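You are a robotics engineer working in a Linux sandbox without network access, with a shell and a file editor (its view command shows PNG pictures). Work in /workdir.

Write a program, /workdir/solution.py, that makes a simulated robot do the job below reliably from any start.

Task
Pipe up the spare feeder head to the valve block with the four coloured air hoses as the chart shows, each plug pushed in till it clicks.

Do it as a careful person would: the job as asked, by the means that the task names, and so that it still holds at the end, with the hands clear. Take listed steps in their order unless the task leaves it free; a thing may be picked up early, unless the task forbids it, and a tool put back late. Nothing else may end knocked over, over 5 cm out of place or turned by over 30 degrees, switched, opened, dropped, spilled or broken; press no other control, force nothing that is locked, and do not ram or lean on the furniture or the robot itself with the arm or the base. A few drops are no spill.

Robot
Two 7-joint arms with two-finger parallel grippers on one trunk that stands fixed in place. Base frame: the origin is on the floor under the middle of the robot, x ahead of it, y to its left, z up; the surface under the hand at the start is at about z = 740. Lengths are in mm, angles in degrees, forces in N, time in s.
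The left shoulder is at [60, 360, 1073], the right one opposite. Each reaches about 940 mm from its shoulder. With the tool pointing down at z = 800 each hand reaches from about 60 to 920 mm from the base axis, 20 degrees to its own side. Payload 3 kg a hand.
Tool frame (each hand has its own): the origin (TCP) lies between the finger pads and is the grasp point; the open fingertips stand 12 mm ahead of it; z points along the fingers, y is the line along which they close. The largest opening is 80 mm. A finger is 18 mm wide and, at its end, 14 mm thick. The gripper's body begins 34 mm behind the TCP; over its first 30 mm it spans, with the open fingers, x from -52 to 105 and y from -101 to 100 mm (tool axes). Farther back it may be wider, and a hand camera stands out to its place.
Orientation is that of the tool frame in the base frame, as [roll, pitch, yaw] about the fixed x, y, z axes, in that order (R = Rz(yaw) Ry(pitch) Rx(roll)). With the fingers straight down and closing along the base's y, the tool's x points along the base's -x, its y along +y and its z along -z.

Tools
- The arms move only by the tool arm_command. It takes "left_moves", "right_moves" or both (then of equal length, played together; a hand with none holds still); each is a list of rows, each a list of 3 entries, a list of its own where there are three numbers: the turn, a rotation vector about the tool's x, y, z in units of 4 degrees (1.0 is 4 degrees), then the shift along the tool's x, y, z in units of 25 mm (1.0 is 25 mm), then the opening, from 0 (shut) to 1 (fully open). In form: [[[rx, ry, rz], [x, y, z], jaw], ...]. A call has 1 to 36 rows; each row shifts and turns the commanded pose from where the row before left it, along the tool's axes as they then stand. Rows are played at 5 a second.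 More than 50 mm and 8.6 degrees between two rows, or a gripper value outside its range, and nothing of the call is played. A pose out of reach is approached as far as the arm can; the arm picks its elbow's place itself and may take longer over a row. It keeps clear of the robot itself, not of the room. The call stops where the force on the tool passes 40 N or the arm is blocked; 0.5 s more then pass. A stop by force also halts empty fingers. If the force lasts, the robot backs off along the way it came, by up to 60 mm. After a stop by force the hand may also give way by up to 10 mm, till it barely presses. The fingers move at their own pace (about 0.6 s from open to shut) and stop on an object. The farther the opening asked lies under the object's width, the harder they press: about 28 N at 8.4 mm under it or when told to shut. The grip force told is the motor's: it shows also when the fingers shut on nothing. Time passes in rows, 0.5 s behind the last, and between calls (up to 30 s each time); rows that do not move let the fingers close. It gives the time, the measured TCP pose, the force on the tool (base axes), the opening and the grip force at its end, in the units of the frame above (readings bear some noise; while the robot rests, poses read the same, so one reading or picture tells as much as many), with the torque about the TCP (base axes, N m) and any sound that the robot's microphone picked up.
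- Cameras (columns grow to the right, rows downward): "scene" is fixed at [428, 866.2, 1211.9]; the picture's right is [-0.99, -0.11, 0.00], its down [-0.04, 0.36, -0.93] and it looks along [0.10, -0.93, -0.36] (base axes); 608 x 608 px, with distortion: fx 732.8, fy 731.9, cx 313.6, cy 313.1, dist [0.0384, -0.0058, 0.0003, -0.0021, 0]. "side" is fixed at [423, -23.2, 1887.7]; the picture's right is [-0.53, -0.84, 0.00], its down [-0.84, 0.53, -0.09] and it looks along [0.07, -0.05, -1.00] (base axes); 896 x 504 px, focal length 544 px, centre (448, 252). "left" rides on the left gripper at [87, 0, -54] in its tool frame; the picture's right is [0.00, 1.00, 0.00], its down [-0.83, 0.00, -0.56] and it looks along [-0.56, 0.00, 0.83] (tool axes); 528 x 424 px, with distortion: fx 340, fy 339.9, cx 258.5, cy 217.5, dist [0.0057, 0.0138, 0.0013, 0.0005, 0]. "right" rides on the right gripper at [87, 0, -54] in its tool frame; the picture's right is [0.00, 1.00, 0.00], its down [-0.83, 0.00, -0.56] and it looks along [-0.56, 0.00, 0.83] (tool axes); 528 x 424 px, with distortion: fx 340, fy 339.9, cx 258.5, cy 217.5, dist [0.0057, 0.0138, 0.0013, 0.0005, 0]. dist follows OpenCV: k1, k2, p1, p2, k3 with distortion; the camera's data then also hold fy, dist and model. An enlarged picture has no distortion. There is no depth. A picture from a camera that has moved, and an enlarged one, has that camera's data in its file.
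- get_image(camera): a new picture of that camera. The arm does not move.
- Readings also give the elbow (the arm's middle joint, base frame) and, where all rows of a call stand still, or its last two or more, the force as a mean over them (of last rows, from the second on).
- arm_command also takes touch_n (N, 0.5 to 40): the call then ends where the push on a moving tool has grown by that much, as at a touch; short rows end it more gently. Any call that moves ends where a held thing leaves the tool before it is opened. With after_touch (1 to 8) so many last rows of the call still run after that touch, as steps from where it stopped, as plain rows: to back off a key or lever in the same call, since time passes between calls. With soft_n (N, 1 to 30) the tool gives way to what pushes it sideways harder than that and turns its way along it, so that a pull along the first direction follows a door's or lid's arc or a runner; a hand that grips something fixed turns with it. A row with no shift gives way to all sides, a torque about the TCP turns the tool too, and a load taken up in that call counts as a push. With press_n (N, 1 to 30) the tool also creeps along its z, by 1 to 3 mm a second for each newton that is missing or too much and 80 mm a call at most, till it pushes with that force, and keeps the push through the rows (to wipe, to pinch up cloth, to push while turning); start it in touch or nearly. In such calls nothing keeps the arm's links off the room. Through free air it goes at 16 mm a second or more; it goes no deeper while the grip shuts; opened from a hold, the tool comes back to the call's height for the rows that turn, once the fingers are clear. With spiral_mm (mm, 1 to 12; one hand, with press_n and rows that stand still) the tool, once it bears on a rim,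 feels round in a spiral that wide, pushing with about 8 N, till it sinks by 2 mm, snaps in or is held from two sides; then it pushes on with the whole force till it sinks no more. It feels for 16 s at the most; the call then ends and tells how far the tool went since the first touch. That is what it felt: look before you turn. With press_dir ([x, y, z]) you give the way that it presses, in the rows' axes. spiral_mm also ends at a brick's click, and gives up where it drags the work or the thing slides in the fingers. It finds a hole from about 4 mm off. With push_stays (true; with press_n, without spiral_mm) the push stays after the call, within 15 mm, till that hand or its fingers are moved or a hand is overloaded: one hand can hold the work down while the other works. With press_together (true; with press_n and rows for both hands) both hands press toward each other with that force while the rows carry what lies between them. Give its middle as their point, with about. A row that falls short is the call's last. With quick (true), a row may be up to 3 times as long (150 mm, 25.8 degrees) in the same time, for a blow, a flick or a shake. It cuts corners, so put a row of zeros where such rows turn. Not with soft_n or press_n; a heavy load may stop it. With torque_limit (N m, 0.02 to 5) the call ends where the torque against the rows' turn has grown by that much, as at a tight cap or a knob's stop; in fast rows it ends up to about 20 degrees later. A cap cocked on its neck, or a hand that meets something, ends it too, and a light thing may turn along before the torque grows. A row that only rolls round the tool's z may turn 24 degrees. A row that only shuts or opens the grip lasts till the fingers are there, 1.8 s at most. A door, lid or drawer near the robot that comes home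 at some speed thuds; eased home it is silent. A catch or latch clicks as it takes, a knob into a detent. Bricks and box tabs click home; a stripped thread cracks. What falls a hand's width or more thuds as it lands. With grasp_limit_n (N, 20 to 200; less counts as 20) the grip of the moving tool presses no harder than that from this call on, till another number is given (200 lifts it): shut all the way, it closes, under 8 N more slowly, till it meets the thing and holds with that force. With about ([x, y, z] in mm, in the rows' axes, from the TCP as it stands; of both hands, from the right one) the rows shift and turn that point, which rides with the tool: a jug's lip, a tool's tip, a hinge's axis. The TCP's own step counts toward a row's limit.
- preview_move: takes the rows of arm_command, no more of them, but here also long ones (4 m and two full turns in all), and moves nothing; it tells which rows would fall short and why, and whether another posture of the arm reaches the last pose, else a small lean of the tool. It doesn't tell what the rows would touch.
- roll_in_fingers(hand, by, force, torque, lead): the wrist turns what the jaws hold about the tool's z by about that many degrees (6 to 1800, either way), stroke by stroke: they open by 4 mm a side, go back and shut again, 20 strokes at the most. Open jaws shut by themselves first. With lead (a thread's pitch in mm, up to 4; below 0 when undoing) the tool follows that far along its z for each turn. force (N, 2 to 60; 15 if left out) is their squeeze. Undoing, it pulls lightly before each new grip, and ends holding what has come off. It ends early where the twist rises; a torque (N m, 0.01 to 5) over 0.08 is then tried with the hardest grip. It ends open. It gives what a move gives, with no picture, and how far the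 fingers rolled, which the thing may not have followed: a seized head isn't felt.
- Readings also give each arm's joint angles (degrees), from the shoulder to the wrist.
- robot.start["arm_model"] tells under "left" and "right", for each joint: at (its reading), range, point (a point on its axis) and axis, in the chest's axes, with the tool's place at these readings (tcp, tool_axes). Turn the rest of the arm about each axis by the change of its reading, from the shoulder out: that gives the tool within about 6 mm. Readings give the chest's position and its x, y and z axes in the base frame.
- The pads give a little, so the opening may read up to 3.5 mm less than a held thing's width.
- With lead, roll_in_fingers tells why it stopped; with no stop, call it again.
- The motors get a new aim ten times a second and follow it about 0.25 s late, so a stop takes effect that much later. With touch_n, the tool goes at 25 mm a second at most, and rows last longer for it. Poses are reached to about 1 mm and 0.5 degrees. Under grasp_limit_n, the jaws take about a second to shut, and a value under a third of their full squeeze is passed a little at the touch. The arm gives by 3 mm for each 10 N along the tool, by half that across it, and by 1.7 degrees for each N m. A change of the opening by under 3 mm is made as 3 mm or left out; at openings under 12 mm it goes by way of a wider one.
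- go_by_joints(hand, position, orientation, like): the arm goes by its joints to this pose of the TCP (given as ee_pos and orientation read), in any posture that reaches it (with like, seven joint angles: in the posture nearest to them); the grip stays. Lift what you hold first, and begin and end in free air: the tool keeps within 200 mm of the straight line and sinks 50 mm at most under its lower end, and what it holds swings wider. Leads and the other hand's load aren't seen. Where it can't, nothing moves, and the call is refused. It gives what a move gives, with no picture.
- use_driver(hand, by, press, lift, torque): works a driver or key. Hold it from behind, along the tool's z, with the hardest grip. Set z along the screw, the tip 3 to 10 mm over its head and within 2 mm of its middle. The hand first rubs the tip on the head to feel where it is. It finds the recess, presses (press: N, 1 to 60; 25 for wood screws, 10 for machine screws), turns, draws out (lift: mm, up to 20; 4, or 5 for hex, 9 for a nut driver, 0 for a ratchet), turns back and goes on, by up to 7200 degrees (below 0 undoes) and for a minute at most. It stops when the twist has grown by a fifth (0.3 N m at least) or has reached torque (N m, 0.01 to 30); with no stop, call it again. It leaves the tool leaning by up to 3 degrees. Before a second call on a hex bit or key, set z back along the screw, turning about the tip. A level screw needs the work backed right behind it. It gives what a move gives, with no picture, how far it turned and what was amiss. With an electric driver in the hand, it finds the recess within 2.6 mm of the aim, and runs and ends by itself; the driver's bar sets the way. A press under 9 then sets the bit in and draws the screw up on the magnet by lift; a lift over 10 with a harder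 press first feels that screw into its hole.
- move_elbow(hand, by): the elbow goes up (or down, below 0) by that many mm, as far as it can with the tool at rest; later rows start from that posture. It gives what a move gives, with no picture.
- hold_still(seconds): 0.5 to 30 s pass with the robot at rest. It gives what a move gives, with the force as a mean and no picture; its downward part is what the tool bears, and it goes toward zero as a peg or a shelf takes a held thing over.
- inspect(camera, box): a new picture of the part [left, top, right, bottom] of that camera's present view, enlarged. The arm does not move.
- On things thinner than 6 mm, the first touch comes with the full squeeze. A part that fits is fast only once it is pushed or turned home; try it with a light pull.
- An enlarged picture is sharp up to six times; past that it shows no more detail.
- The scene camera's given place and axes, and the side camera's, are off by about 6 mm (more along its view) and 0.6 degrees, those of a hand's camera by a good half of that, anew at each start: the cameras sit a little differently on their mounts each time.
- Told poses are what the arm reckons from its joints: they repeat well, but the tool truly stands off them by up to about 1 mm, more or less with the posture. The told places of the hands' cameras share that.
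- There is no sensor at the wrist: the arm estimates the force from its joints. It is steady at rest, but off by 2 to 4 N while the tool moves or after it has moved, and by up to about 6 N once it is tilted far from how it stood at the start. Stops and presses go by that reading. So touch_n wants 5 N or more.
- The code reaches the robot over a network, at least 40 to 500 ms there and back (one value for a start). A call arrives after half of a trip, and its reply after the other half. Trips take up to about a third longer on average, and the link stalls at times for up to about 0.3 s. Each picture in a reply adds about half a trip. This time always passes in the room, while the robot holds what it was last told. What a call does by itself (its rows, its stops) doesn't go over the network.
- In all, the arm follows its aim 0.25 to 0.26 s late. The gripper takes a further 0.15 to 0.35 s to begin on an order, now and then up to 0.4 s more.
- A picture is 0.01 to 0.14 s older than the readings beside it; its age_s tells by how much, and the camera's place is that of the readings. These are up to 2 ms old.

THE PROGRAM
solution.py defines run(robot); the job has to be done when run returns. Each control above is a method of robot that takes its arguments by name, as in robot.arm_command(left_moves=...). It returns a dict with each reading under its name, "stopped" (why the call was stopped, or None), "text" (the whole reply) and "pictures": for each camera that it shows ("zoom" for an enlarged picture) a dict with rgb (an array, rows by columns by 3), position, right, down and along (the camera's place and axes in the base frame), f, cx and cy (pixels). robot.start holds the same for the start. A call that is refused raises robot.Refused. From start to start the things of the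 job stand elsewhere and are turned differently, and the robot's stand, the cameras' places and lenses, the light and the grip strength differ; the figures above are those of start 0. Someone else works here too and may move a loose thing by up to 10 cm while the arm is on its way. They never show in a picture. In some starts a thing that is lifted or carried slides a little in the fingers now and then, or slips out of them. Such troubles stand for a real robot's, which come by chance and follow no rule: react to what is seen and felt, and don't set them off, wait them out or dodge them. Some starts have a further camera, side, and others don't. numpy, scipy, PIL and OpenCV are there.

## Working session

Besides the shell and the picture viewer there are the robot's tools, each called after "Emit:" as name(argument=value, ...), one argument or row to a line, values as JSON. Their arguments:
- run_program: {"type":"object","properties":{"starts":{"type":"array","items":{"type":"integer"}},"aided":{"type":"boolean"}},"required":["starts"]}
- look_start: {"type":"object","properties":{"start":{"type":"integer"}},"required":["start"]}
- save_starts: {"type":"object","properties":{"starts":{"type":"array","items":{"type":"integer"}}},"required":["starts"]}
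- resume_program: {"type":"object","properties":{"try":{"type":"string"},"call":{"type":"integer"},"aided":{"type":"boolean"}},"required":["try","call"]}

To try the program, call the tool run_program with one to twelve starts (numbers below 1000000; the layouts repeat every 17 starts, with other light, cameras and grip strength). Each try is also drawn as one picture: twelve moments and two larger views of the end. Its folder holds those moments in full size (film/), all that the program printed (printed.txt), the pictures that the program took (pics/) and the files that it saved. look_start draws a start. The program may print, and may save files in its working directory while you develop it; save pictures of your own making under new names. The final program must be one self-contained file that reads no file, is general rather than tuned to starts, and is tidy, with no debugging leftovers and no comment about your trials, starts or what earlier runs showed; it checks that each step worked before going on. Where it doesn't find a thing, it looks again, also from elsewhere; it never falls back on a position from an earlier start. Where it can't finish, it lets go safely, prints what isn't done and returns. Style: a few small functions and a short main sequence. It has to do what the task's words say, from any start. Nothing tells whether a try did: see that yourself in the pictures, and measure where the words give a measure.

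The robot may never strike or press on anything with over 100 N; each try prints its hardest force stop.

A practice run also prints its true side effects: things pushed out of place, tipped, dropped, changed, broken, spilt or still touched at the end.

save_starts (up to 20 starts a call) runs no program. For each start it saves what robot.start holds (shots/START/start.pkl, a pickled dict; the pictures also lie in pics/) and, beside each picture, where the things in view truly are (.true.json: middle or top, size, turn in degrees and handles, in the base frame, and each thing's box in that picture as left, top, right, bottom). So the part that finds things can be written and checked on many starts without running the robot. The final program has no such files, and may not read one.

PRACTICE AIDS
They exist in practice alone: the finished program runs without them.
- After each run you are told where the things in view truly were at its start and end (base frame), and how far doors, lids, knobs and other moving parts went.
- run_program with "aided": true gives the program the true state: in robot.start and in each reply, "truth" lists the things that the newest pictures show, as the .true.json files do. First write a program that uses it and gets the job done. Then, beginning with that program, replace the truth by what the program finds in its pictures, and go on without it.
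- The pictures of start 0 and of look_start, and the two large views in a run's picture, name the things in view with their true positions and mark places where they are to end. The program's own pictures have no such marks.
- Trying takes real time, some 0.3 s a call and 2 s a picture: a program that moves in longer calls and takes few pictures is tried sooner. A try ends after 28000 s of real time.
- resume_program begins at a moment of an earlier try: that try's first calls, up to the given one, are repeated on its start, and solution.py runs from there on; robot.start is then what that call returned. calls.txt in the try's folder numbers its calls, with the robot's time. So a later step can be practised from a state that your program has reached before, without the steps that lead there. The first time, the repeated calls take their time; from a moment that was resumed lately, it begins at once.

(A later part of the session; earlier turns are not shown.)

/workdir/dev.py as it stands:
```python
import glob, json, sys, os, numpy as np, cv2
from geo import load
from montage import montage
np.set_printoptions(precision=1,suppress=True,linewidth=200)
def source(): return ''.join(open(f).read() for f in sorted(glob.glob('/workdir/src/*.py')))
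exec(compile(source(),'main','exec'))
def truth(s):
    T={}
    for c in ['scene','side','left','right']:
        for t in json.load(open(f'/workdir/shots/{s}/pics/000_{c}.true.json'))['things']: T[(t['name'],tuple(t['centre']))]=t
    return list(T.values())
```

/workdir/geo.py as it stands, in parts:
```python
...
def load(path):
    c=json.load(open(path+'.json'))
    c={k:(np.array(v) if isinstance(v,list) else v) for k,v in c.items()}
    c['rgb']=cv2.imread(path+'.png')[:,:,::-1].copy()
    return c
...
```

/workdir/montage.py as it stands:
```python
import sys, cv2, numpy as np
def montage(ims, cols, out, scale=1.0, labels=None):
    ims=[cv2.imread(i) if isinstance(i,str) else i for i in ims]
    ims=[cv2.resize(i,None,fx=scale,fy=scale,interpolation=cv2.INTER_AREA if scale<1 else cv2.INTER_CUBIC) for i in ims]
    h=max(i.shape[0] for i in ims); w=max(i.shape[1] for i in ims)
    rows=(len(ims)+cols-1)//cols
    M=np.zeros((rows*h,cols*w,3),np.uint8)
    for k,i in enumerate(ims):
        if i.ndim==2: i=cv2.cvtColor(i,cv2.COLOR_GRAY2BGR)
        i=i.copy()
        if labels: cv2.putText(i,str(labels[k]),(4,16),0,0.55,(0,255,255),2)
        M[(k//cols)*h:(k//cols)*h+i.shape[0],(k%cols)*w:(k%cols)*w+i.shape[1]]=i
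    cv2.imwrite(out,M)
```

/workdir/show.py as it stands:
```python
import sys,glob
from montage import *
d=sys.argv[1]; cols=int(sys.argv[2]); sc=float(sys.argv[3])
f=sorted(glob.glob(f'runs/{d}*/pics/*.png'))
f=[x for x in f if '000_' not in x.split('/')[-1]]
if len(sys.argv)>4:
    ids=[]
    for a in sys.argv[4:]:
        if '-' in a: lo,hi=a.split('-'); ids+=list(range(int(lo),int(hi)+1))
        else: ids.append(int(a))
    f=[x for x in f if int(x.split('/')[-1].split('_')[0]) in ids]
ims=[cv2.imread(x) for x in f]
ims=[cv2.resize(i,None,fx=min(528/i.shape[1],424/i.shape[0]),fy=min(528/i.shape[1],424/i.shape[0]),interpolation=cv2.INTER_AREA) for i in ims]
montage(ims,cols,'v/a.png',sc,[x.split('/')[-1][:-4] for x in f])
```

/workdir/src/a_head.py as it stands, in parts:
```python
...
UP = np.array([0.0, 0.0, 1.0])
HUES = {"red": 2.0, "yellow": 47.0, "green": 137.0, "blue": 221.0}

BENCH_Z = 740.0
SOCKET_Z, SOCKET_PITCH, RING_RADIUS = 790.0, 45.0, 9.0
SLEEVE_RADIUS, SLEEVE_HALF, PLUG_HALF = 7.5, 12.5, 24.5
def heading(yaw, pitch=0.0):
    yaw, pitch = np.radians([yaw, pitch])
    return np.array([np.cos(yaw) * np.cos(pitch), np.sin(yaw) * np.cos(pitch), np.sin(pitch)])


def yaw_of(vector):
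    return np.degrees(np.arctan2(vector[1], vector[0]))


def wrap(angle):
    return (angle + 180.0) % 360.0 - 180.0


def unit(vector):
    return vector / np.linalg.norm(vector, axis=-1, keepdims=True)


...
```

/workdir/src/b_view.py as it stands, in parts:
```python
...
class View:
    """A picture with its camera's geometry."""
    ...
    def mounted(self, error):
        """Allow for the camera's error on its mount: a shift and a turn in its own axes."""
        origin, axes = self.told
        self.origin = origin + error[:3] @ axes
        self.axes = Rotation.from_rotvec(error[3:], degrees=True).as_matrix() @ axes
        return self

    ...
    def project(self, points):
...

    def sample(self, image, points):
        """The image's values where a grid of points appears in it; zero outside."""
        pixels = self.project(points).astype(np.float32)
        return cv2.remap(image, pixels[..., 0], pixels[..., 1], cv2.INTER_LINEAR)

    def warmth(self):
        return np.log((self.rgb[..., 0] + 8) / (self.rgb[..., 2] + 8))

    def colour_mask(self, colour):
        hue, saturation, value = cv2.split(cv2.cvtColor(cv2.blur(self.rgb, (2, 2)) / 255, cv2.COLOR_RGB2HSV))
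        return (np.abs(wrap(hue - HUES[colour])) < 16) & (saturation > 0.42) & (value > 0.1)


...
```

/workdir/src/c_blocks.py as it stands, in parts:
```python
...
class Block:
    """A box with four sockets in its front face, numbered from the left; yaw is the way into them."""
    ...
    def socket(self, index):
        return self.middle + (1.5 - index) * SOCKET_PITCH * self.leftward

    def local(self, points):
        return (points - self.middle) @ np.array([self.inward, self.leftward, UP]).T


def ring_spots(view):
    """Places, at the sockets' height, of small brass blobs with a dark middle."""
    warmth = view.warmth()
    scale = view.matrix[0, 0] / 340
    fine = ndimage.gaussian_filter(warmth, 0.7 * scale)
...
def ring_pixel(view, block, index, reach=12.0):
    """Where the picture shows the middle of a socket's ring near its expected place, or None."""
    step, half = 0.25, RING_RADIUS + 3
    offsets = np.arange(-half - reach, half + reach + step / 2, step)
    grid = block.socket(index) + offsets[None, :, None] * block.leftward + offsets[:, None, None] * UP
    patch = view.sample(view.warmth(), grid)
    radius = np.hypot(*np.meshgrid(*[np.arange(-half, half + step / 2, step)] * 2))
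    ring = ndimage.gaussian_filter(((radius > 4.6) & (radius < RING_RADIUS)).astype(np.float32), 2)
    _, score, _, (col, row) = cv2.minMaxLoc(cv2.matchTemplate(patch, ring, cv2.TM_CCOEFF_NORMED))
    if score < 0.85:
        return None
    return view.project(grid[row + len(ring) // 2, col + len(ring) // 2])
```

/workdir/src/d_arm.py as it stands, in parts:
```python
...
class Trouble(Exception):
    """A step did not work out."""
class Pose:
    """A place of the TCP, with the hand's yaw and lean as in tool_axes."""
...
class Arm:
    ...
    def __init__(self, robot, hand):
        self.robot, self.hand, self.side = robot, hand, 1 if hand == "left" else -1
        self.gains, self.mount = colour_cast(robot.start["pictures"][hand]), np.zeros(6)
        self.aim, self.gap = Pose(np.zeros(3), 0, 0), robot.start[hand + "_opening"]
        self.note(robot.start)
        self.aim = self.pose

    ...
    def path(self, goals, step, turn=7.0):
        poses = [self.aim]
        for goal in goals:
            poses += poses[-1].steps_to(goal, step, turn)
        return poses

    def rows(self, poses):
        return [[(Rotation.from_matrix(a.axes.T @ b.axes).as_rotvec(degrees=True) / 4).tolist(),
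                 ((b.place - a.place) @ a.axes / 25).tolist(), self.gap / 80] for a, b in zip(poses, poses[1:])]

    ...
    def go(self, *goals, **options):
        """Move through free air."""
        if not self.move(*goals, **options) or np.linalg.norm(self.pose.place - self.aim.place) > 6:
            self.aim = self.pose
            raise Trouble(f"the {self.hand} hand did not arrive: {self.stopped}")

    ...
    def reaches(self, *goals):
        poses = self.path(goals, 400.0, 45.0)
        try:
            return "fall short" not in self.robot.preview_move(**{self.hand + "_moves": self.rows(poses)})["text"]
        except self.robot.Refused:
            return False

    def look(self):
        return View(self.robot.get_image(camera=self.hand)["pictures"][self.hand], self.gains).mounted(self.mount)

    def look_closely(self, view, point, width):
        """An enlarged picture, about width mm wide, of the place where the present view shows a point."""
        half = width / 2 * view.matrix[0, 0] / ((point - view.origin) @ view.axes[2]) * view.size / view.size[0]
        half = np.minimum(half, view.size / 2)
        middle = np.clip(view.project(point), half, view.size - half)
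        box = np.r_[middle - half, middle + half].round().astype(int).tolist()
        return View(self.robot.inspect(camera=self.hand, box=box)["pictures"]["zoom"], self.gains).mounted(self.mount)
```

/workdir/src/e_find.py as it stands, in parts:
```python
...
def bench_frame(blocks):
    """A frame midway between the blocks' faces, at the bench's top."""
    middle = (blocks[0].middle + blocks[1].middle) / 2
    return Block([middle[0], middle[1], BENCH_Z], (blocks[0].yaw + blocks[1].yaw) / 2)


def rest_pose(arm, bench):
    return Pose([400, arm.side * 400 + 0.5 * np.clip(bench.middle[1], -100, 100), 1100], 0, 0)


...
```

View /workdir/v/b.png

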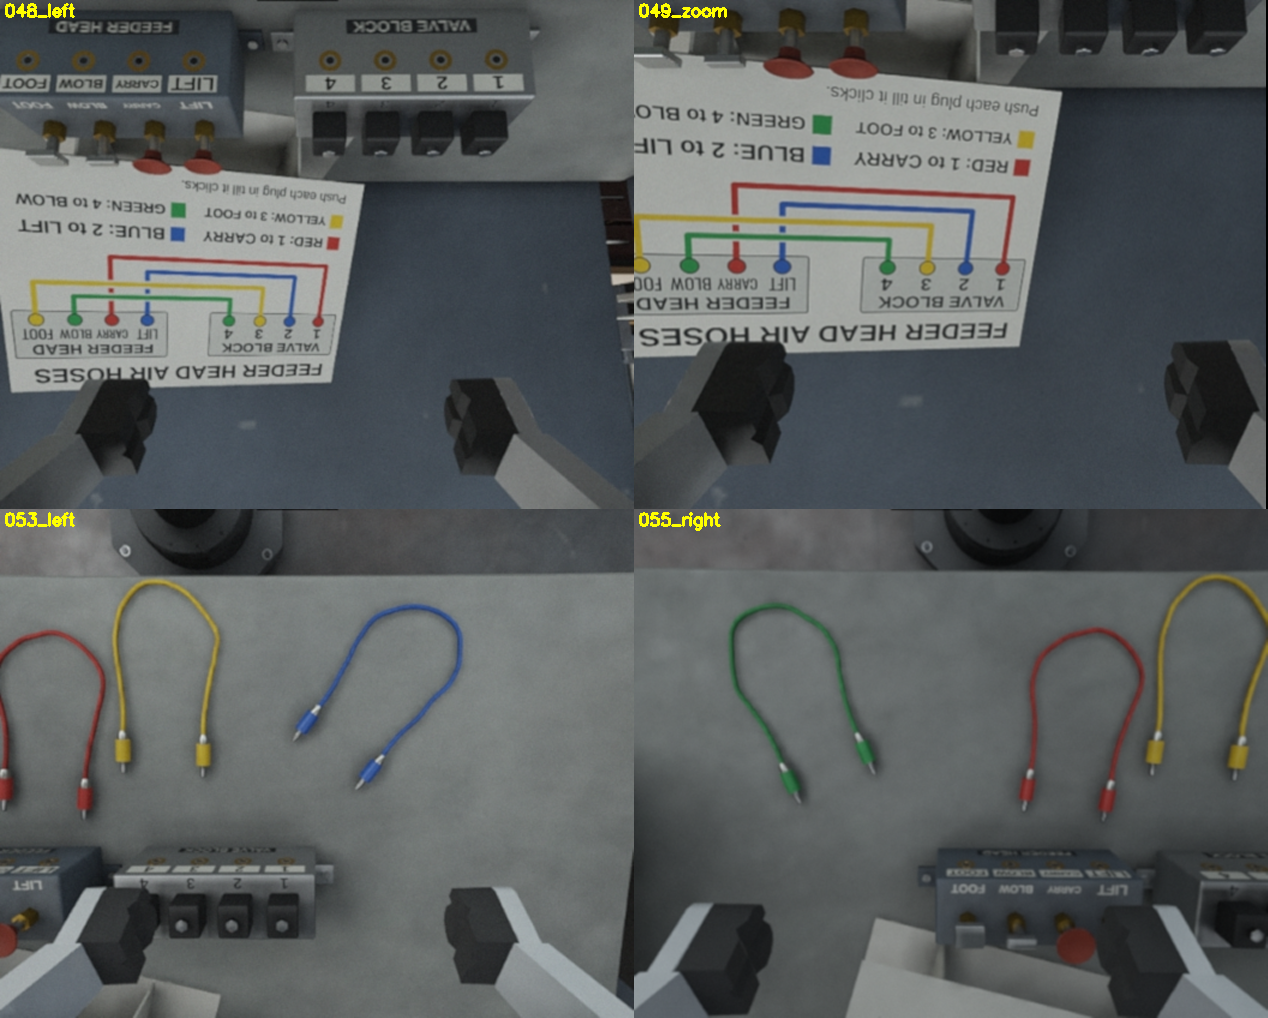

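```bash
cd /workdir && ls runs/003_start0/pics runs/004_start0/pics runs/005_start0/pics | grep png | tr '\n' ' '; python3 - <<'E'
import json
t=json.load(open('shots/0/pics/000_side.true.json'))
print(t.keys())
for x in t['things']: print(x)
for s in range(17):
    c=json.load(open(f'shots/{s}/pics/000_scene.json')); print(s,c['position'],c['along'],round(c['f']))
E
```

```text
000_left.png 000_right.png 000_scene.png 000_side.png 002_left.png 005_left.png 006_zoom.png 008_left.png 010_left.png 011_zoom.png 014_left.png 015_zoom.png 017_left.png 018_zoom.png 023_left.png 024_zoom.png 016_zoom.png 043_left.png 000_left.png 000_right.png 000_scene.png 000_side.png 010_right.png 011_zoom.png 013_right.png 014_zoom.png 017_right.png 018_zoom.png 021_right.png 022_zoom.png 025_right.png 026_zoom.png dict_keys(['time_s', 'things'])
{'name': 'red air hose', 'centre': [479.0, -89.0, 743.0], 'corners': [[422.0, -114.0, 742.0], [549.0, -160.0, 747.0], [578.0, -75.0, 747.0], [449.0, -31.0, 742.0]], 'top_z': 747.0, 'box': [429, 214, 490, 293]}
{'name': 'red hose plug', 'centre': [600.0, -83.0, 747.0], 'size': [15.0, 15.0, 49.0], 'yaw': -109.0, 'tilt': 90, 'foot_top_z': [740.0, 755.0], 'box': [423, 201, 432, 224]}
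{'name': 'red hose plug', 'centre': [570.0, -168.0, 747.0], 'size': [15.0, 15.0, 49.0], 'yaw': -109.0, 'tilt': 90, 'foot_top_z': [740.0, 755.0], 'box': [464, 191, 474, 214]}
{'name': 'blue air hose', 'centre': [529.0, 296.0, 743.0], 'corners': [[468.0, 309.0, 742.0], [553.0, 199.0, 747.0], [621.0, 258.0, 747.0], [513.0, 364.0, 742.0]], 'top_z': 747.0, 'box': [280, 291, 326, 372]}
{'name': 'blue hose plug', 'centre': [636.0, 241.0, 747.0], 'size': [15.0, 15.0, 49.0], 'yaw': -139.0, 'tilt': 90, 'foot_top_z': [740.0, 755.0], 'box': [282, 269, 292, 292]}
{'name': 'blue hose plug', 'centre': [567.0, 182.0, 747.0], 'size': [15.0, 15.0, 49.0], 'yaw': -139.0, 'tilt': 90, 'foot_top_z': [740.0, 755.0], 'box': [323, 281, 333, 305]}
{'name': 'yellow air hose', 'centre': [460.0, 48.0, 743.0], 'corners': [[392.0, 31.0, 742.0], [535.0, -19.0, 747.0], [558.0, 68.0, 747.0], [417.0, 94.0, 742.0]], 'top_z': 747.0, 'box': [377, 255, 439, 336]}
{'name': 'yellow hose plug', 'centre': [579.0, 62.0, 747.0], 'size': [15.0, 15.0, 49.0], 'yaw': -105.0, 'tilt': 90, 'foot_top_z': [740.0, 755.0], 'box': [370, 246, 379, 269]}
{'name': 'yellow hose plug', 'centre': [556.0, -25.0, 747.0], 'size': [15.0, 15.0, 49.0], 'yaw': -105.0, 'tilt': 90, 'foot_top_z': [740.0, 755.0], 'box': [410, 233, 420, 256]}
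{'name': 'green air hose', 'centre': [392.0, -397.0, 743.0], 'corners': [[333.0, -373.0, 742.0], [338.0, -441.0, 742.0], [488.0, -426.0, 747.0], [472.0, -337.0, 747.0]], 'top_z': 747.0, 'box': [575, 192, 634, 246]}
{'name': 'green hose plug', 'centre': [495.0, -333.0, 747.0], 'size': [15.0, 15.0, 49.0], 'yaw': -80.0, 'tilt': 90, 'foot_top_z': [740.0, 755.0], 'box': [545, 182, 559, 196]}
{'name': 'green hose plug', 'centre': [510.0, -422.0, 747.0], 'size': [15.0, 15.0, 49.0], 'yaw': -80.0, 'tilt': 90, 'foot_top_z': [740.0, 755.0], 'box': [576, 154, 593, 171]}
0 [428.0, 866.2, 1211.9] [0.0992, -0.9272, -0.3612] 733
1 [117.9, -651.8, 1442.6] [0.314, 0.7201, -0.6188] 621
2 [-96.8, 662.8, 1411.3] [0.6753, -0.4906, -0.5507] 705
3 [210.6, 556.3, 1693.4] [0.263, -0.4339, -0.8617] 558
4 [77.0, -632.4, 1397.9] [0.491, 0.6556, -0.5737] 628
5 [591.7, 682.2, 1604.4] [-0.0675, -0.6231, -0.7792] 594
6 [494.9, 619.8, 1627.4] [-0.0971, -0.5325, -0.8409] 616
7 [153.9, 635.3, 1464.6] [0.2669, -0.7048, -0.6572] 638
8 [-88.9, -20.9, 1501.9] [0.5835, -0.162, -0.7958] 231
9 [655.8, -718.4, 1597.2] [-0.0805, 0.6354, -0.768] 649
10 [365.1, 798.9, 1460.0] [0.1636, -0.7661, -0.6216] 609
11 [-2.2, 571.6, 1420.9] [0.5762, -0.54, -0.6135] 829
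12 [714.3, -592.9, 1613.1] [-0.2229, 0.5507, -0.8044] 568
13 [11.8, 950.3, 1558.2] [0.45, -0.7105, -0.5409] 829
14 [325.9, -528.0, 1566.7] [0.1296, 0.5887, -0.7979] 650
15 [348.5, -789.6, 1461.5] [0.1628, 0.7607, -0.6284] 626
16 [53.0, -712.9, 1108.2] [0.6108, 0.7466, -0.2637] 723
```

```bash
cd /workdir && python3 show.py 003_start0 3 0.9 10 11 14 15 17 18 23 24; cat runs/003_start0/calls.txt | cut -c1-150 | head -40
```

```text
1 2.3 s arm_command
2 2.4 s get_image
3 5.7 s arm_command
4 5.8 s get_image
5 6.1 s inspect
6 7.6 s arm_command
7 7.8 s get_image
8 9.1 s arm_command
9 9.3 s get_image
10 9.6 s inspect
11 11.4 s arm_command
12 11.5 s get_image
13 11.8 s inspect
14 14.5 s arm_command
15 14.7 s get_image
16 15.0 s inspect
17 16.5 s arm_command
18 18.2 s arm_command
19 19.6 s arm_command
20 19.8 s get_image
21 20.0 s inspect
```

View /workdir/v/a.png

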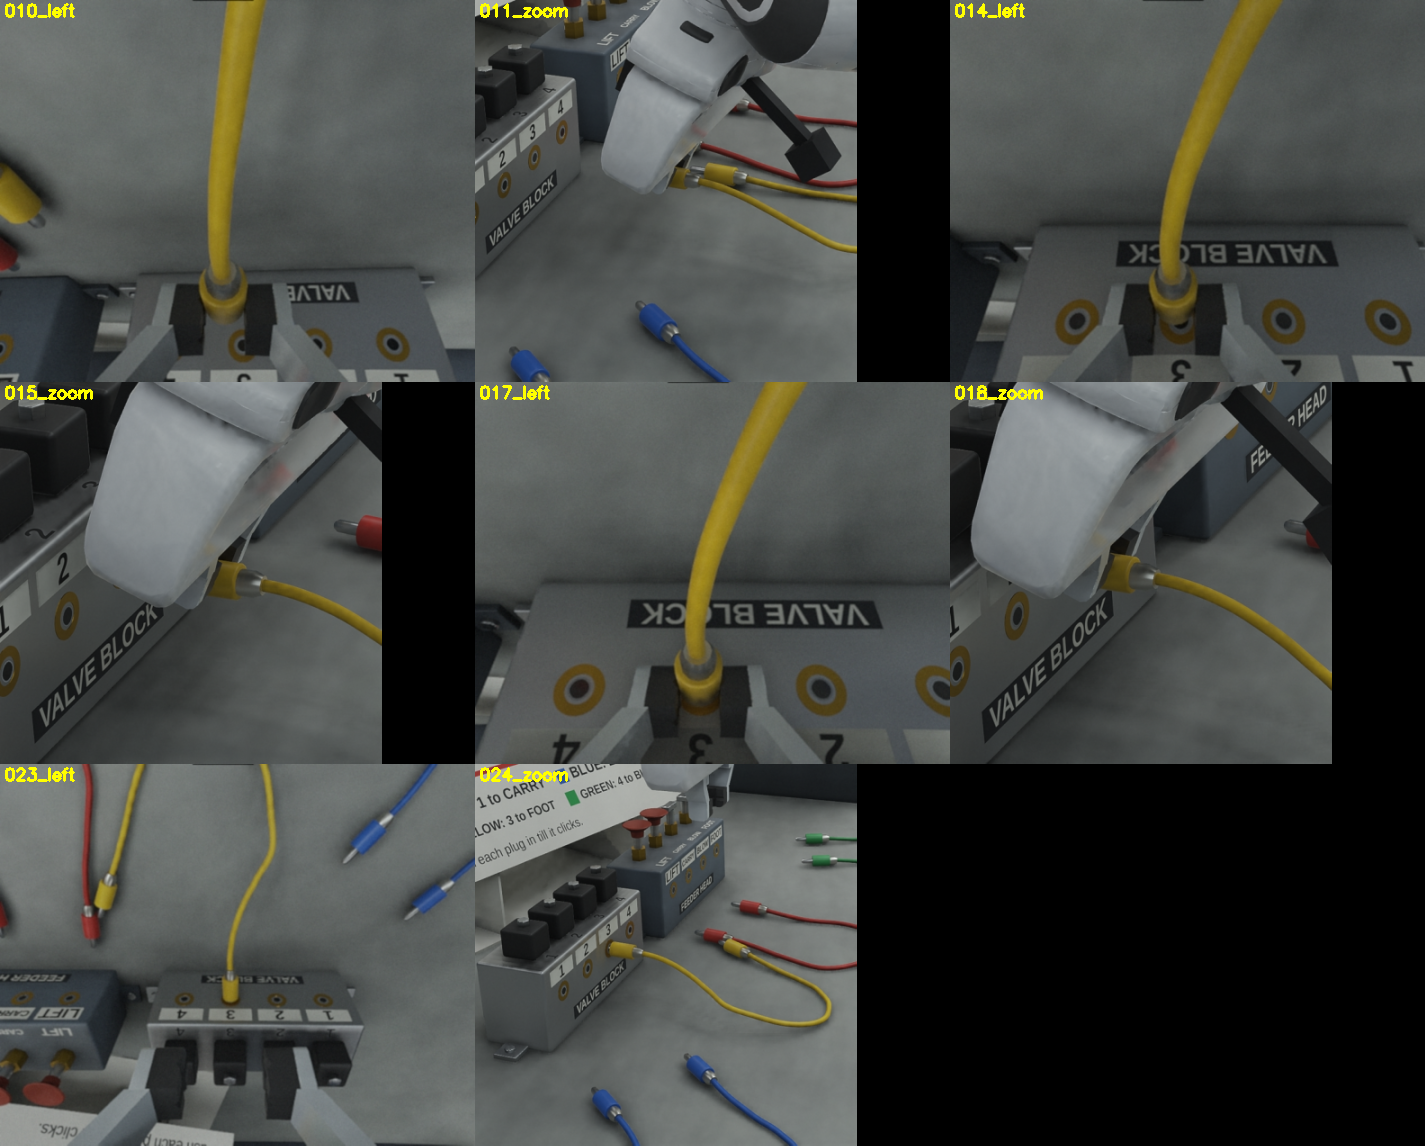

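```bash
cd /workdir && python3 - <<'E'
import re
p='src/d_arm.py'; s=open(p).read()
s=s.replace('''self.aim, self.gap = Pose(np.zeros(3), 0, 0), robot.start[hand + "_opening"]''','''self.aim, self.gap = Pose(np.zeros(3), 0, 0), WIDE_OPEN''')
s=s.replace("self.gap / 80]","self.gap / WIDE_OPEN]")
open(p,'w').write(s)
p='src/a_head.py'; s=open(p).read()
s=s.replace("BENCH_Z = 740.0\n","BENCH_Z, WIDE_OPEN = 740.0, 80.0\n")
open(p,'w').write(s)
p='src/b_view.py'; s=open(p).read()
s=s.replace('''    def sample(self''','''    def scale(self, point):
        """Pixels to a millimetre at a point."""
        return self.matrix[0, 0] / ((point - self.origin) @ self.axes[2])

    def sample(self''')
open(p,'w').write(s)
p='src/c_blocks.py'; s=open(p).read()
s=s.replace('''    def local(self, points):
        return (points - self.middle) @ np.array([self.inward, self.leftward, UP]).T
''','''    def local(self, points):
        """How far points lie inward and leftward of the middle."""
        return (points - self.middle) @ np.array([self.inward, self.leftward]).T

    def at(self, inward, leftward, z):
        return (self.middle + np.multiply.outer(inward, self.inward) + np.multiply.outer(leftward, self.leftward)
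                + (z - self.middle[2]) * UP)
''')
open(p,'w').write(s)
E
cat > t3.py <<'E'
from dev import *
import pickle
# ring radii calibration
for s in (0,8):
    cal=pickle.load(open(f'runs/009_start{s}/cal.pkl','rb')); blocks=[Block(*b) for b in cal['blocks']]
    for f in sorted(glob.glob(f'runs/009_start{s}/pics/0[1-4]*_[lr]*.png'))[:10]:
        h=0 if 'left' in f else 1
        v=View(load(f[:-4]),cal['gains'][h]).mounted(cal['mounts'][h])
        out=[]
        for b in blocks:
            for i in range(4):
                px=v.project(b.socket(i))
                if not(20<px[0]<508 and 20<px[1]<300): continue
                r=np.arange(0,13,.25); a=np.radians(np.arange(0,360,10))
                g=b.socket(i)+r[:,None,None]*(np.cos(a)[None,:,None]*b.leftward+np.sin(a)[None,:,None]*UP)
                p=np.median(v.sample(v.warmth(),g),1); t=(p.max()+p[-1])/2
                k=np.nonzero(p>t)[0]; out.append((r[k[0]],r[k[-1]]))
        print(f[-13:],out)
E
python3 t3.py
```

```text
/011_left.png [(np.float64(4.75), np.float64(9.5)), (np.float64(5.25), np.float64(9.25)), (np.float64(5.5), np.float64(9.0)), (np.float64(5.75), np.float64(9.0))]
/014_left.png [(np.float64(5.75), np.float64(9.0)), (np.float64(5.75), np.float64(9.0)), (np.float64(5.75), np.float64(9.0)), (np.float64(5.25), np.float64(9.0)), (np.float64(3.0), np.float64(9.75))]
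/018_left.png [(np.float64(5.75), np.float64(9.0)), (np.float64(5.75), np.float64(9.0)), (np.float64(6.0), np.float64(9.0)), (np.float64(5.75), np.float64(9.0))]
/021_left.png [(np.float64(0.0), np.float64(9.0)), (np.float64(5.75), np.float64(9.0)), (np.float64(5.5), np.float64(9.0)), (np.float64(5.5), np.float64(9.0))]
/025_left.png [(np.float64(0.0), np.float64(9.5)), (np.float64(0.0), np.float64(10.0)), (np.float64(3.5), np.float64(10.25)), (np.float64(2.75), np.float64(10.5)), (np.float64(2.75), np.float64(10.5)), (np.float64(3.25), np.float64(10.0)), (np.float64(0.0), np.float64(9.5)), (np.float64(0.0), np.float64(9.5))]
030_right.png [(np.float64(5.5), np.float64(9.25)), (np.float64(5.25), np.float64(9.25)), (np.float64(5.25), np.float64(9.25)), (np.float64(4.75), np.float64(9.5))]
033_right.png [(np.float64(4.25), np.float64(9.5)), (np.float64(4.75), np.float64(9.25)), (np.float64(5.25), np.float64(9.0)), (np.float64(5.5), np.float64(9.0)), (np.float64(5.75), np.float64(9.0))]
037_right.png [(np.float64(5.5), np.float64(9.25)), (np.float64(5.5), np.float64(9.0)), (np.float64(5.5), np.float64(9.0)), (np.float64(5.5), np.float64(9.0))]
040_right.png [(np.float64(5.5), np.float64(9.0)), (np.float64(5.75), np.float64(9.0)), (np.float64(6.0), np.float64(9.0)), (np.float64(5.75), np.float64(9.0))]
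044_right.png [(np.float64(0.0), np.float64(9.75)), (np.float64(0.0), np.float64(9.5)), (np.float64(3.75), np.float64(9.5)), (np.float64(3.5), np.float64(10.0)), (np.float64(2.75), np.float64(10.75)), (np.float64(2.5), np.float64(10.0)), (np.float64(2.75), np.float64(9.75)), (np.float64(1.75), np.float64(10.25))]
/011_left.png [(np.float64(5.0), np.float64(9.5)), (np.float64(5.5), np.float64(9.25)), (np.float64(5.5), np.float64(9.0)), (np.float64(5.5), np.float64(9.0))]
/014_left.png [(np.float64(5.75), np.float64(9.0)), (np.float64(5.75), np.float64(9.0)), (np.float64(5.5), np.float64(9.0)), (np.float64(5.25), np.float64(9.25)), (np.float64(2.0), np.float64(9.75))]
/018_left.png [(np.float64(5.75), np.float64(8.75)), (np.float64(5.75), np.float64(8.75)), (np.float64(5.75), np.float64(9.0)), (np.float64(5.75), np.float64(8.75))]
/021_left.png [(np.float64(5.75), np.float64(9.0)), (np.float64(5.5), np.float64(9.25)), (np.float64(5.5), np.float64(9.25)), (np.float64(0.0), np.float64(9.25))]
/025_left.png [(np.float64(3.25), np.float64(9.75)), (np.float64(2.75), np.float64(10.0)), (np.float64(2.75), np.float64(10.5)), (np.float64(2.5), np.float64(10.0)), (np.float64(2.75), np.float64(10.0)), (np.float64(2.25), np.float64(9.5)), (np.float64(0.0), np.float64(9.5)), (np.float64(0.0), np.float64(9.5))]
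030_right.png [(np.float64(5.25), np.float64(9.25)), (np.float64(5.5), np.float64(9.25)), (np.float64(5.25), np.float64(9.25)), (np.float64(4.75), np.float64(9.5))]
033_right.png [(np.float64(5.25), np.float64(9.5)), (np.float64(5.0), np.float64(9.25)), (np.float64(5.5), np.float64(9.25)), (np.float64(5.75), np.float64(9.0)), (np.float64(5.5), np.float64(9.25))]
037_right.png [(np.float64(5.75), np.float64(9.25)), (np.float64(5.75), np.float64(9.0)), (np.float64(5.5), np.float64(9.25)), (np.float64(0.0), np.float64(9.0))]
040_right.png [(np.float64(5.5), np.float64(9.0)), (np.float64(5.75), np.float64(9.0)), (np.float64(5.75), np.float64(9.0)), (np.float64(5.75), np.float64(9.0))]
044_right.png [(np.float64(4.5), np.float64(10.0)), (np.float64(5.0), np.float64(9.5)), (np.float64(5.0), np.float64(9.75)), (np.float64(4.25), np.float64(10.25)), (np.float64(3.25), np.float64(10.75)), (np.float64(3.5), np.float64(10.25)), (np.float64(3.5), np.float64(9.75)), (np.float64(0.0), np.float64(9.75))]
```

```bash
cd /workdir && python3 - <<'E'
p='src/c_blocks.py'; s=open(p).read()
s=s.replace("((radius > 4.6) & (radius < RING_RADIUS)).astype(np.float32), 2)","((radius > 5.3) & (radius < RING_RADIUS)).astype(np.float32), 3)").replace("score < 0.85","score < 0.65")
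open(p,'w').write(s)
p='src/a_head.py'; s=open(p).read()
s=s.replace("790.0, 45.0, 9.0","790.0, 45.0, 9.2")
open(p,'w').write(s)
p='src/d_arm.py'; s=open(p).read()
s=s.replace("half = width / 2 * view.matrix[0, 0] / ((point - view.origin) @ view.axes[2]) * view.size / view.size[0]","half = width / 2 * view.scale(point) * view.size / view.size[0]")
open(p,'w').write(s)
E
cat > src/f_chart.py <<'E'

# ---------------------------------------------------------------- the chart

def chart_dots(view):
    """The colours of the chart's row of eight dots, from the left, or None."""
    spots = []
    for colour in HUES:
        depth = ndimage.distance_transform_edt(view.colour_mask(colour))
        labels, count = ndimage.label(depth > 2.9)
        spots += [(colour, np.array(spot)) for spot in ndimage.center_of_mass(depth, labels, range(1, count + 1))]
    for (_, a), (_, b) in itertools.combinations(spots, 2):
        along = unit(b - a)
        row = [(-spot[1], colour) for colour, spot in spots if abs((spot - a) @ [along[1], -along[0]]) < 3]
        colours = [colour for _, colour in sorted(row)]
        if abs(along[1]) > 0.8 and sorted(colours[:4]) == sorted(colours[4:]) == sorted(HUES):
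            return colours
    return None


def read_chart(arms, bench):
    """For each colour, the numbers of its sockets on the valve block and on the feeder head."""
    for (leftward, lean), arm in itertools.product(((0, 42), (90, 35), (-110, 35)), arms):
        pose = Pose(bench.at(-170, leftward, 1030), bench.yaw, lean)
        if arm.reaches(pose):
            arm.go(pose, rest=2)
            colours = chart_dots(arm.look())
            arm.go(rest_pose(arm, bench))
            if colours:
                return {colour: (colours[:4].index(colour), colours[4:].index(colour)) for colour in HUES}
    raise Trouble("the chart could not be read")
E
cat > t4.py <<'E'
from dev import *
import pickle
for s in (0,8):
    cal=pickle.load(open(f'runs/009_start{s}/cal.pkl','rb'))
    print(chart_dots(View(load(f'runs/009_start{s}/pics/048_left'),cal['gains'][0])))
E
python3 t4.py
```

```text
['red', 'blue', 'yellow', 'green', 'blue', 'red', 'green', 'yellow']
['red', 'blue', 'yellow', 'green', 'blue', 'red', 'green', 'yellow']
```

```bash
cd /workdir && cat > src/g_plugs.py <<'E'

# ---------------------------------------------------------------- plugs and hoses

WAYS = np.array([heading(yaw)[:2] for yaw in range(0, 360, 15)])


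class Plug:
    """A plug, by the middle of its coloured sleeve and the way that its pin points."""

    def __init__(self, colour, middle, yaw, pitch=0.0):
        self.colour, self.middle, self.yaw, self.pitch = colour, np.array(middle, float), float(yaw), float(pitch)
        self.axis, self.side = heading(yaw, pitch), heading(yaw + 90)
        self.top = np.cross(self.axis, self.side)

    def varied(self, by):
        """The plug shifted along its axis, side and top, and turned in yaw and pitch."""
        return Plug(self.colour, self.middle + by[:3] @ np.array([self.axis, self.side, self.top]),
                    self.yaw + by[3], self.pitch + by[4])

    def outline(self, view):
        """How far the sleeve would reach in a picture, in each of WAYS."""
        rim = self.middle + SLEEVE_RADIUS * WAYS @ np.array([self.side, self.top])
        return (view.project(np.r_[rim + SLEEVE_HALF * self.axis, rim - SLEEVE_HALF * self.axis]) @ WAYS.T).max(0)


def seen_outline(view, plug, reach=15.0):
    """How far the thick patch of a plug's colour near its expected place reaches in each of WAYS, or None."""
    scale, (col, row) = view.scale(plug.middle), view.project(plug.middle)
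    mask = ndimage.binary_fill_holes(view.colour_mask(plug.colour))
    labels, count = ndimage.label(ndimage.distance_transform_edt(mask) > 4.5 * scale)
    rows, cols = np.nonzero(labels)
    distance = np.hypot(cols - col, rows - row)
    if not count or distance.min() > reach * scale:
        return None
    core = labels == labels[rows, cols][distance.argmin()]
    rows, cols = np.nonzero(mask & (ndimage.distance_transform_edt(~core) < 6.5 * scale))
    return (np.c_[cols, rows] @ WAYS.T).max(0) + 0.5


def fit_plug(guess, sightings, spread, ways=slice(None)):
    """The plug near a guess that best suits the outlines seen in some views, and the misfit in mm."""
    def misses(by):
        plug = guess.varied(by)
        return np.concatenate([(plug.outline(view) - seen)[ways] / view.scale(plug.middle)
                               for view, seen in sightings] + [0.5 * by / spread])

    fit = least_squares(misses, np.zeros(5), loss="soft_l1", f_scale=0.3)
    return guess.varied(fit.x), np.percentile(np.abs(fit.fun[:-5]), 75)


class Survey:
    """Where each colour shows on the bench before the blocks, in cells of 1 mm."""

    def __init__(self, views, bench):
        inward, leftward = np.mgrid[-BENCH_DEPTH:0, -BENCH_HALF:BENCH_HALF]
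        self.places, self.masks = bench.at(inward, leftward, BENCH_Z + 5), {}
        for colour in HUES:
            left, right = (view.sample(view.colour_mask(colour).astype(np.float32), self.places) for view in views)
            self.masks[colour] = np.where(leftward > 0, left, right) > 0.5

    def cells(self, colour):
        return self.places[self.masks[colour]]

    def plugs(self, colour):
        """The plugs of a colour that lie in plain view; a pin points away from its hose."""
        depth, cells, found = ndimage.distance_transform_edt(self.masks[colour]), self.cells(colour), []
        labels, _ = ndimage.label(depth > 4)
        for label in np.unique(labels[depth > 5.9]):
            core = self.places[labels == label]
            middle, (_, spread, axes) = core.mean(0), np.linalg.svd(core - core.mean(0), full_matrices=False)
            if 70 < len(core) < 330 and spread[0] > 1.3 * spread[1]:
                way = min((axes[0], -axes[0]), key=lambda a: np.sum(np.linalg.norm(cells - middle - 30 * a, axis=1) < 9))
                found.append(Plug(colour, [middle[0], middle[1], BENCH_Z + SLEEVE_RADIUS], yaw_of(way)))
        return found
E
sed -i 's/^BENCH_Z, WIDE_OPEN = 740.0, 80.0/BENCH_Z, BENCH_DEPTH, BENCH_HALF, WIDE_OPEN = 740.0, 295, 560, 80.0/' src/a_head.py
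cat > t5.py <<'E'
from dev import *
import pickle,time
ims=[]
for s in (0,8):
    cal=pickle.load(open(f'runs/009_start{s}/cal.pkl','rb')); blocks=[Block(*b) for b in cal['blocks']]; bench=bench_frame(blocks)
    views=[View(load(f'runs/009_start{s}/pics/{n}'),cal['gains'][h]).mounted(cal['mounts'][h]) for h,n in enumerate(['053_left','055_right'])]
    t=time.time(); S=Survey(views,bench); 
    T=[t for t in truth(s) if 'plug' in t['name']]
    for c in HUES:
        for p in S.plugs(c):
            t=min((t for t in T if c in t['name']),key=lambda t:np.linalg.norm(t['centre']-p.middle))
            d=np.array(t['centre'])-p.middle
            print(s,c,p.middle,round(p.yaw),'along',round(d@p.axis,1),'side',round(d@p.side,1),'dyaw',round(wrap(t['yaw']+90-p.yaw)))
    im=np.zeros(S.places.shape,np.uint8)
    for c,b in dict(red=(0,0,255),yellow=(0,255,255),green=(0,255,0),blue=(255,100,0)).items(): im[S.masks[c]]=b
    ims.append(im[::-1,::-1]); ims.append(np.full((4,1120,3),255,np.uint8))
cv2.imwrite('v/a.png',np.vstack(ims))
E
python3 t5.py
```

```text
0 red [ 571.3 -166.7  747.5] -19 along -0.8 side -1.6 dyaw 0
0 red [601.1 -81.6 747.5] -21 along -0.5 side -1.7 dyaw 2
0 yellow [556.2 -24.7 747.5] -16 along -0.1 side -0.4 dyaw 1
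0 yellow [579.8  61.5 747.5] -16 along -0.9 side 0.3 dyaw 1
0 green [ 493.6 -332.3  747.5] 10 along 1.3 side -0.9 dyaw 0
0 green [ 509.4 -420.1  747.5] 8 along 0.3 side -2.0 dyaw 2
0 blue [568.1 182.9 747.5] -48 along -0.1 side -1.5 dyaw -1
0 blue [635.8 241.5 747.5] -49 along 0.5 side -0.2 dyaw 0
8 red [ 504.6 -301.   747.5] 9 along -0.7 side -0.9 dyaw -2
8 red [ 515.1 -390.1  747.5] 5 along -0.1 side -0.9 dyaw 2
8 yellow [ 587.5 -165.7  747.5] -27 along -1.2 side -0.9 dyaw 8
8 yellow [616.9 -80.9 747.5] -20 along -0.8 side -0.4 dyaw 1
8 green [ 421.2 -417.1  747.5] 12 along 0.6 side -1.1 dyaw -1
8 green [ 438.3 -504.9  747.5] 10 along 0.5 side -1.2 dyaw 1
8 blue [498.4 150.7 747.5] -6 along 0.5 side 1.3 dyaw 0
8 blue [488.7  62.8 747.5] -2 along 0.3 side 0.3 dyaw -4
```

View /workdir/v/a.png

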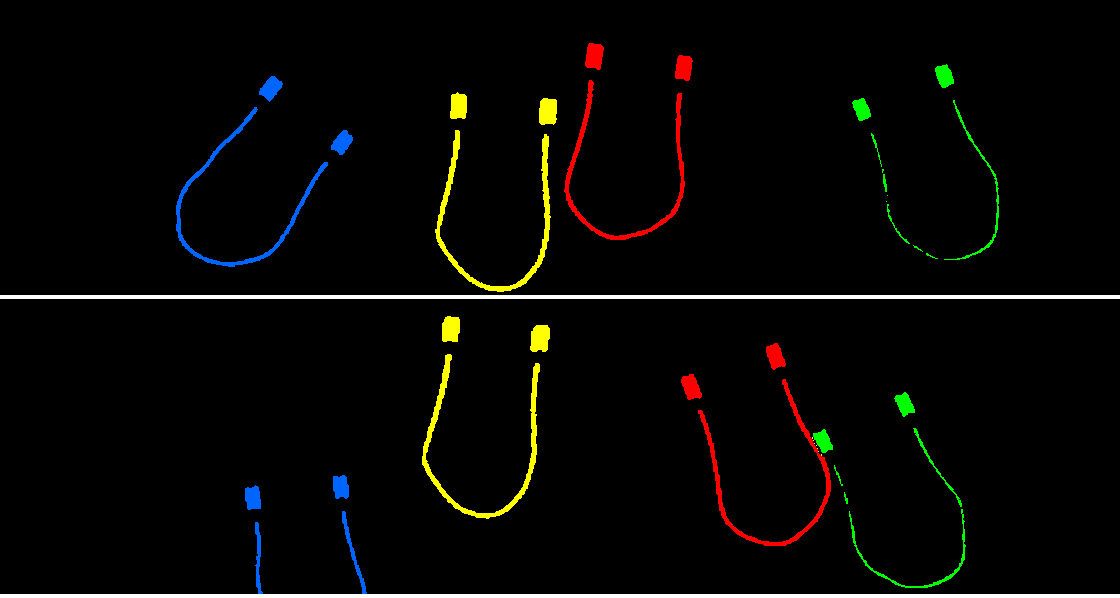

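```bash
cd /workdir && cat > t6.py <<'E'
from dev import *
import pickle,collections
F=pickle.load(open('frames.pkl','rb'))
names=collections.Counter()
for s in range(17):
    for t in truth(s) if os.path.exists(f'shots/{s}/pics/000_side.true.json') else []:
        names[t['name']]+=1
print(names)
for s in (0,8):
    cal=pickle.load(open(f'runs/009_start{s}/cal.pkl','rb')); blocks=[Block(*b) for b in cal['blocks']]; bench=bench_frame(blocks)
    views=[View(load(f'runs/009_start{s}/pics/{n}'),cal['gains'][h]).mounted(cal['mounts'][h]) for h,n in enumerate(['053_left','055_right'])]
    S=Survey(views,bench)
    for c in HUES:
        for p in S.plugs(c)[:1]:
            v=views[int(bench.local(p.middle)[1]<0)]; x,y=v.project(p.middle).round().astype(int)
            print(s,c,cv2.cvtColor(v.rgb[y-3:y+4,x-3:x+4].mean((0,1))[None,None]/255,cv2.COLOR_RGB2HSV).ravel().round(2).tolist())
print({s:(np.round(F[s][0]).tolist(),round(F[s][1])) for s in range(17)})
E
python3 t6.py; python3 - <<'E'
import sys; sys.path.insert(0,'/workdir')
from montage import *
ims=[cv2.imread(f'/workdir/shots/{s}/pics/000_scene.png') for s in (2,7,11,13,16,8)]
ims=[cv2.resize(i,None,fx=min(520/i.shape[1],420/i.shape[0]),fy=min(520/i.shape[1],420/i.shape[0]),interpolation=cv2.INTER_AREA) for i in ims]
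montage(ims,3,'/workdir/v/a.png',0.9,['2','7','11','13','16','8'])
E
```

```text
Counter({'red hose plug': 34, 'blue hose plug': 34, 'yellow hose plug': 34, 'green hose plug': 34, 'red air hose': 17, 'blue air hose': 17, 'yellow air hose': 17, 'green air hose': 17, 'hose chart': 14})
0 red [1.2999999523162842, 0.6399999856948853, 0.5]
0 yellow [46.720001220703125, 0.7300000190734863, 0.6299999952316284]
0 green [137.13999938964844, 0.5299999713897705, 0.4300000071525574]
0 blue [221.94000244140625, 0.5899999737739563, 0.5799999833106995]
8 red [1.8300000429153442, 0.6200000047683716, 0.6700000166893005]
8 yellow [47.130001068115234, 0.75, 0.6200000047683716]
8 green [136.8300018310547, 0.5099999904632568, 0.5799999833106995]
8 blue [222.32000732421875, 0.5600000023841858, 0.6100000143051147]
{0: ([663.0, -60.0, 790.0], -12), 1: ([567.0, 98.0, 790.0], 3), 2: ([635.0, 160.0, 790.0], 11), 3: ([649.0, 117.0, 790.0], 8), 4: ([710.0, -7.0, 790.0], -14), 5: ([693.0, 25.0, 790.0], 4), 6: ([535.0, 24.0, 790.0], 1), 7: ([554.0, -120.0, 790.0], -2), 8: ([620.0, -192.0, 790.0], -14), 9: ([745.0, 41.0, 790.0], 9), 10: ([674.0, -34.0, 790.0], -4), 11: ([648.0, -41.0, 790.0], -5), 12: ([677.0, 34.0, 790.0], 14), 13: ([778.0, 16.0, 790.0], 10), 14: ([590.0, 95.0, 790.0], 5), 15: ([662.0, 33.0, 790.0], 13), 16: ([666.0, 21.0, 790.0], -4)}
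```

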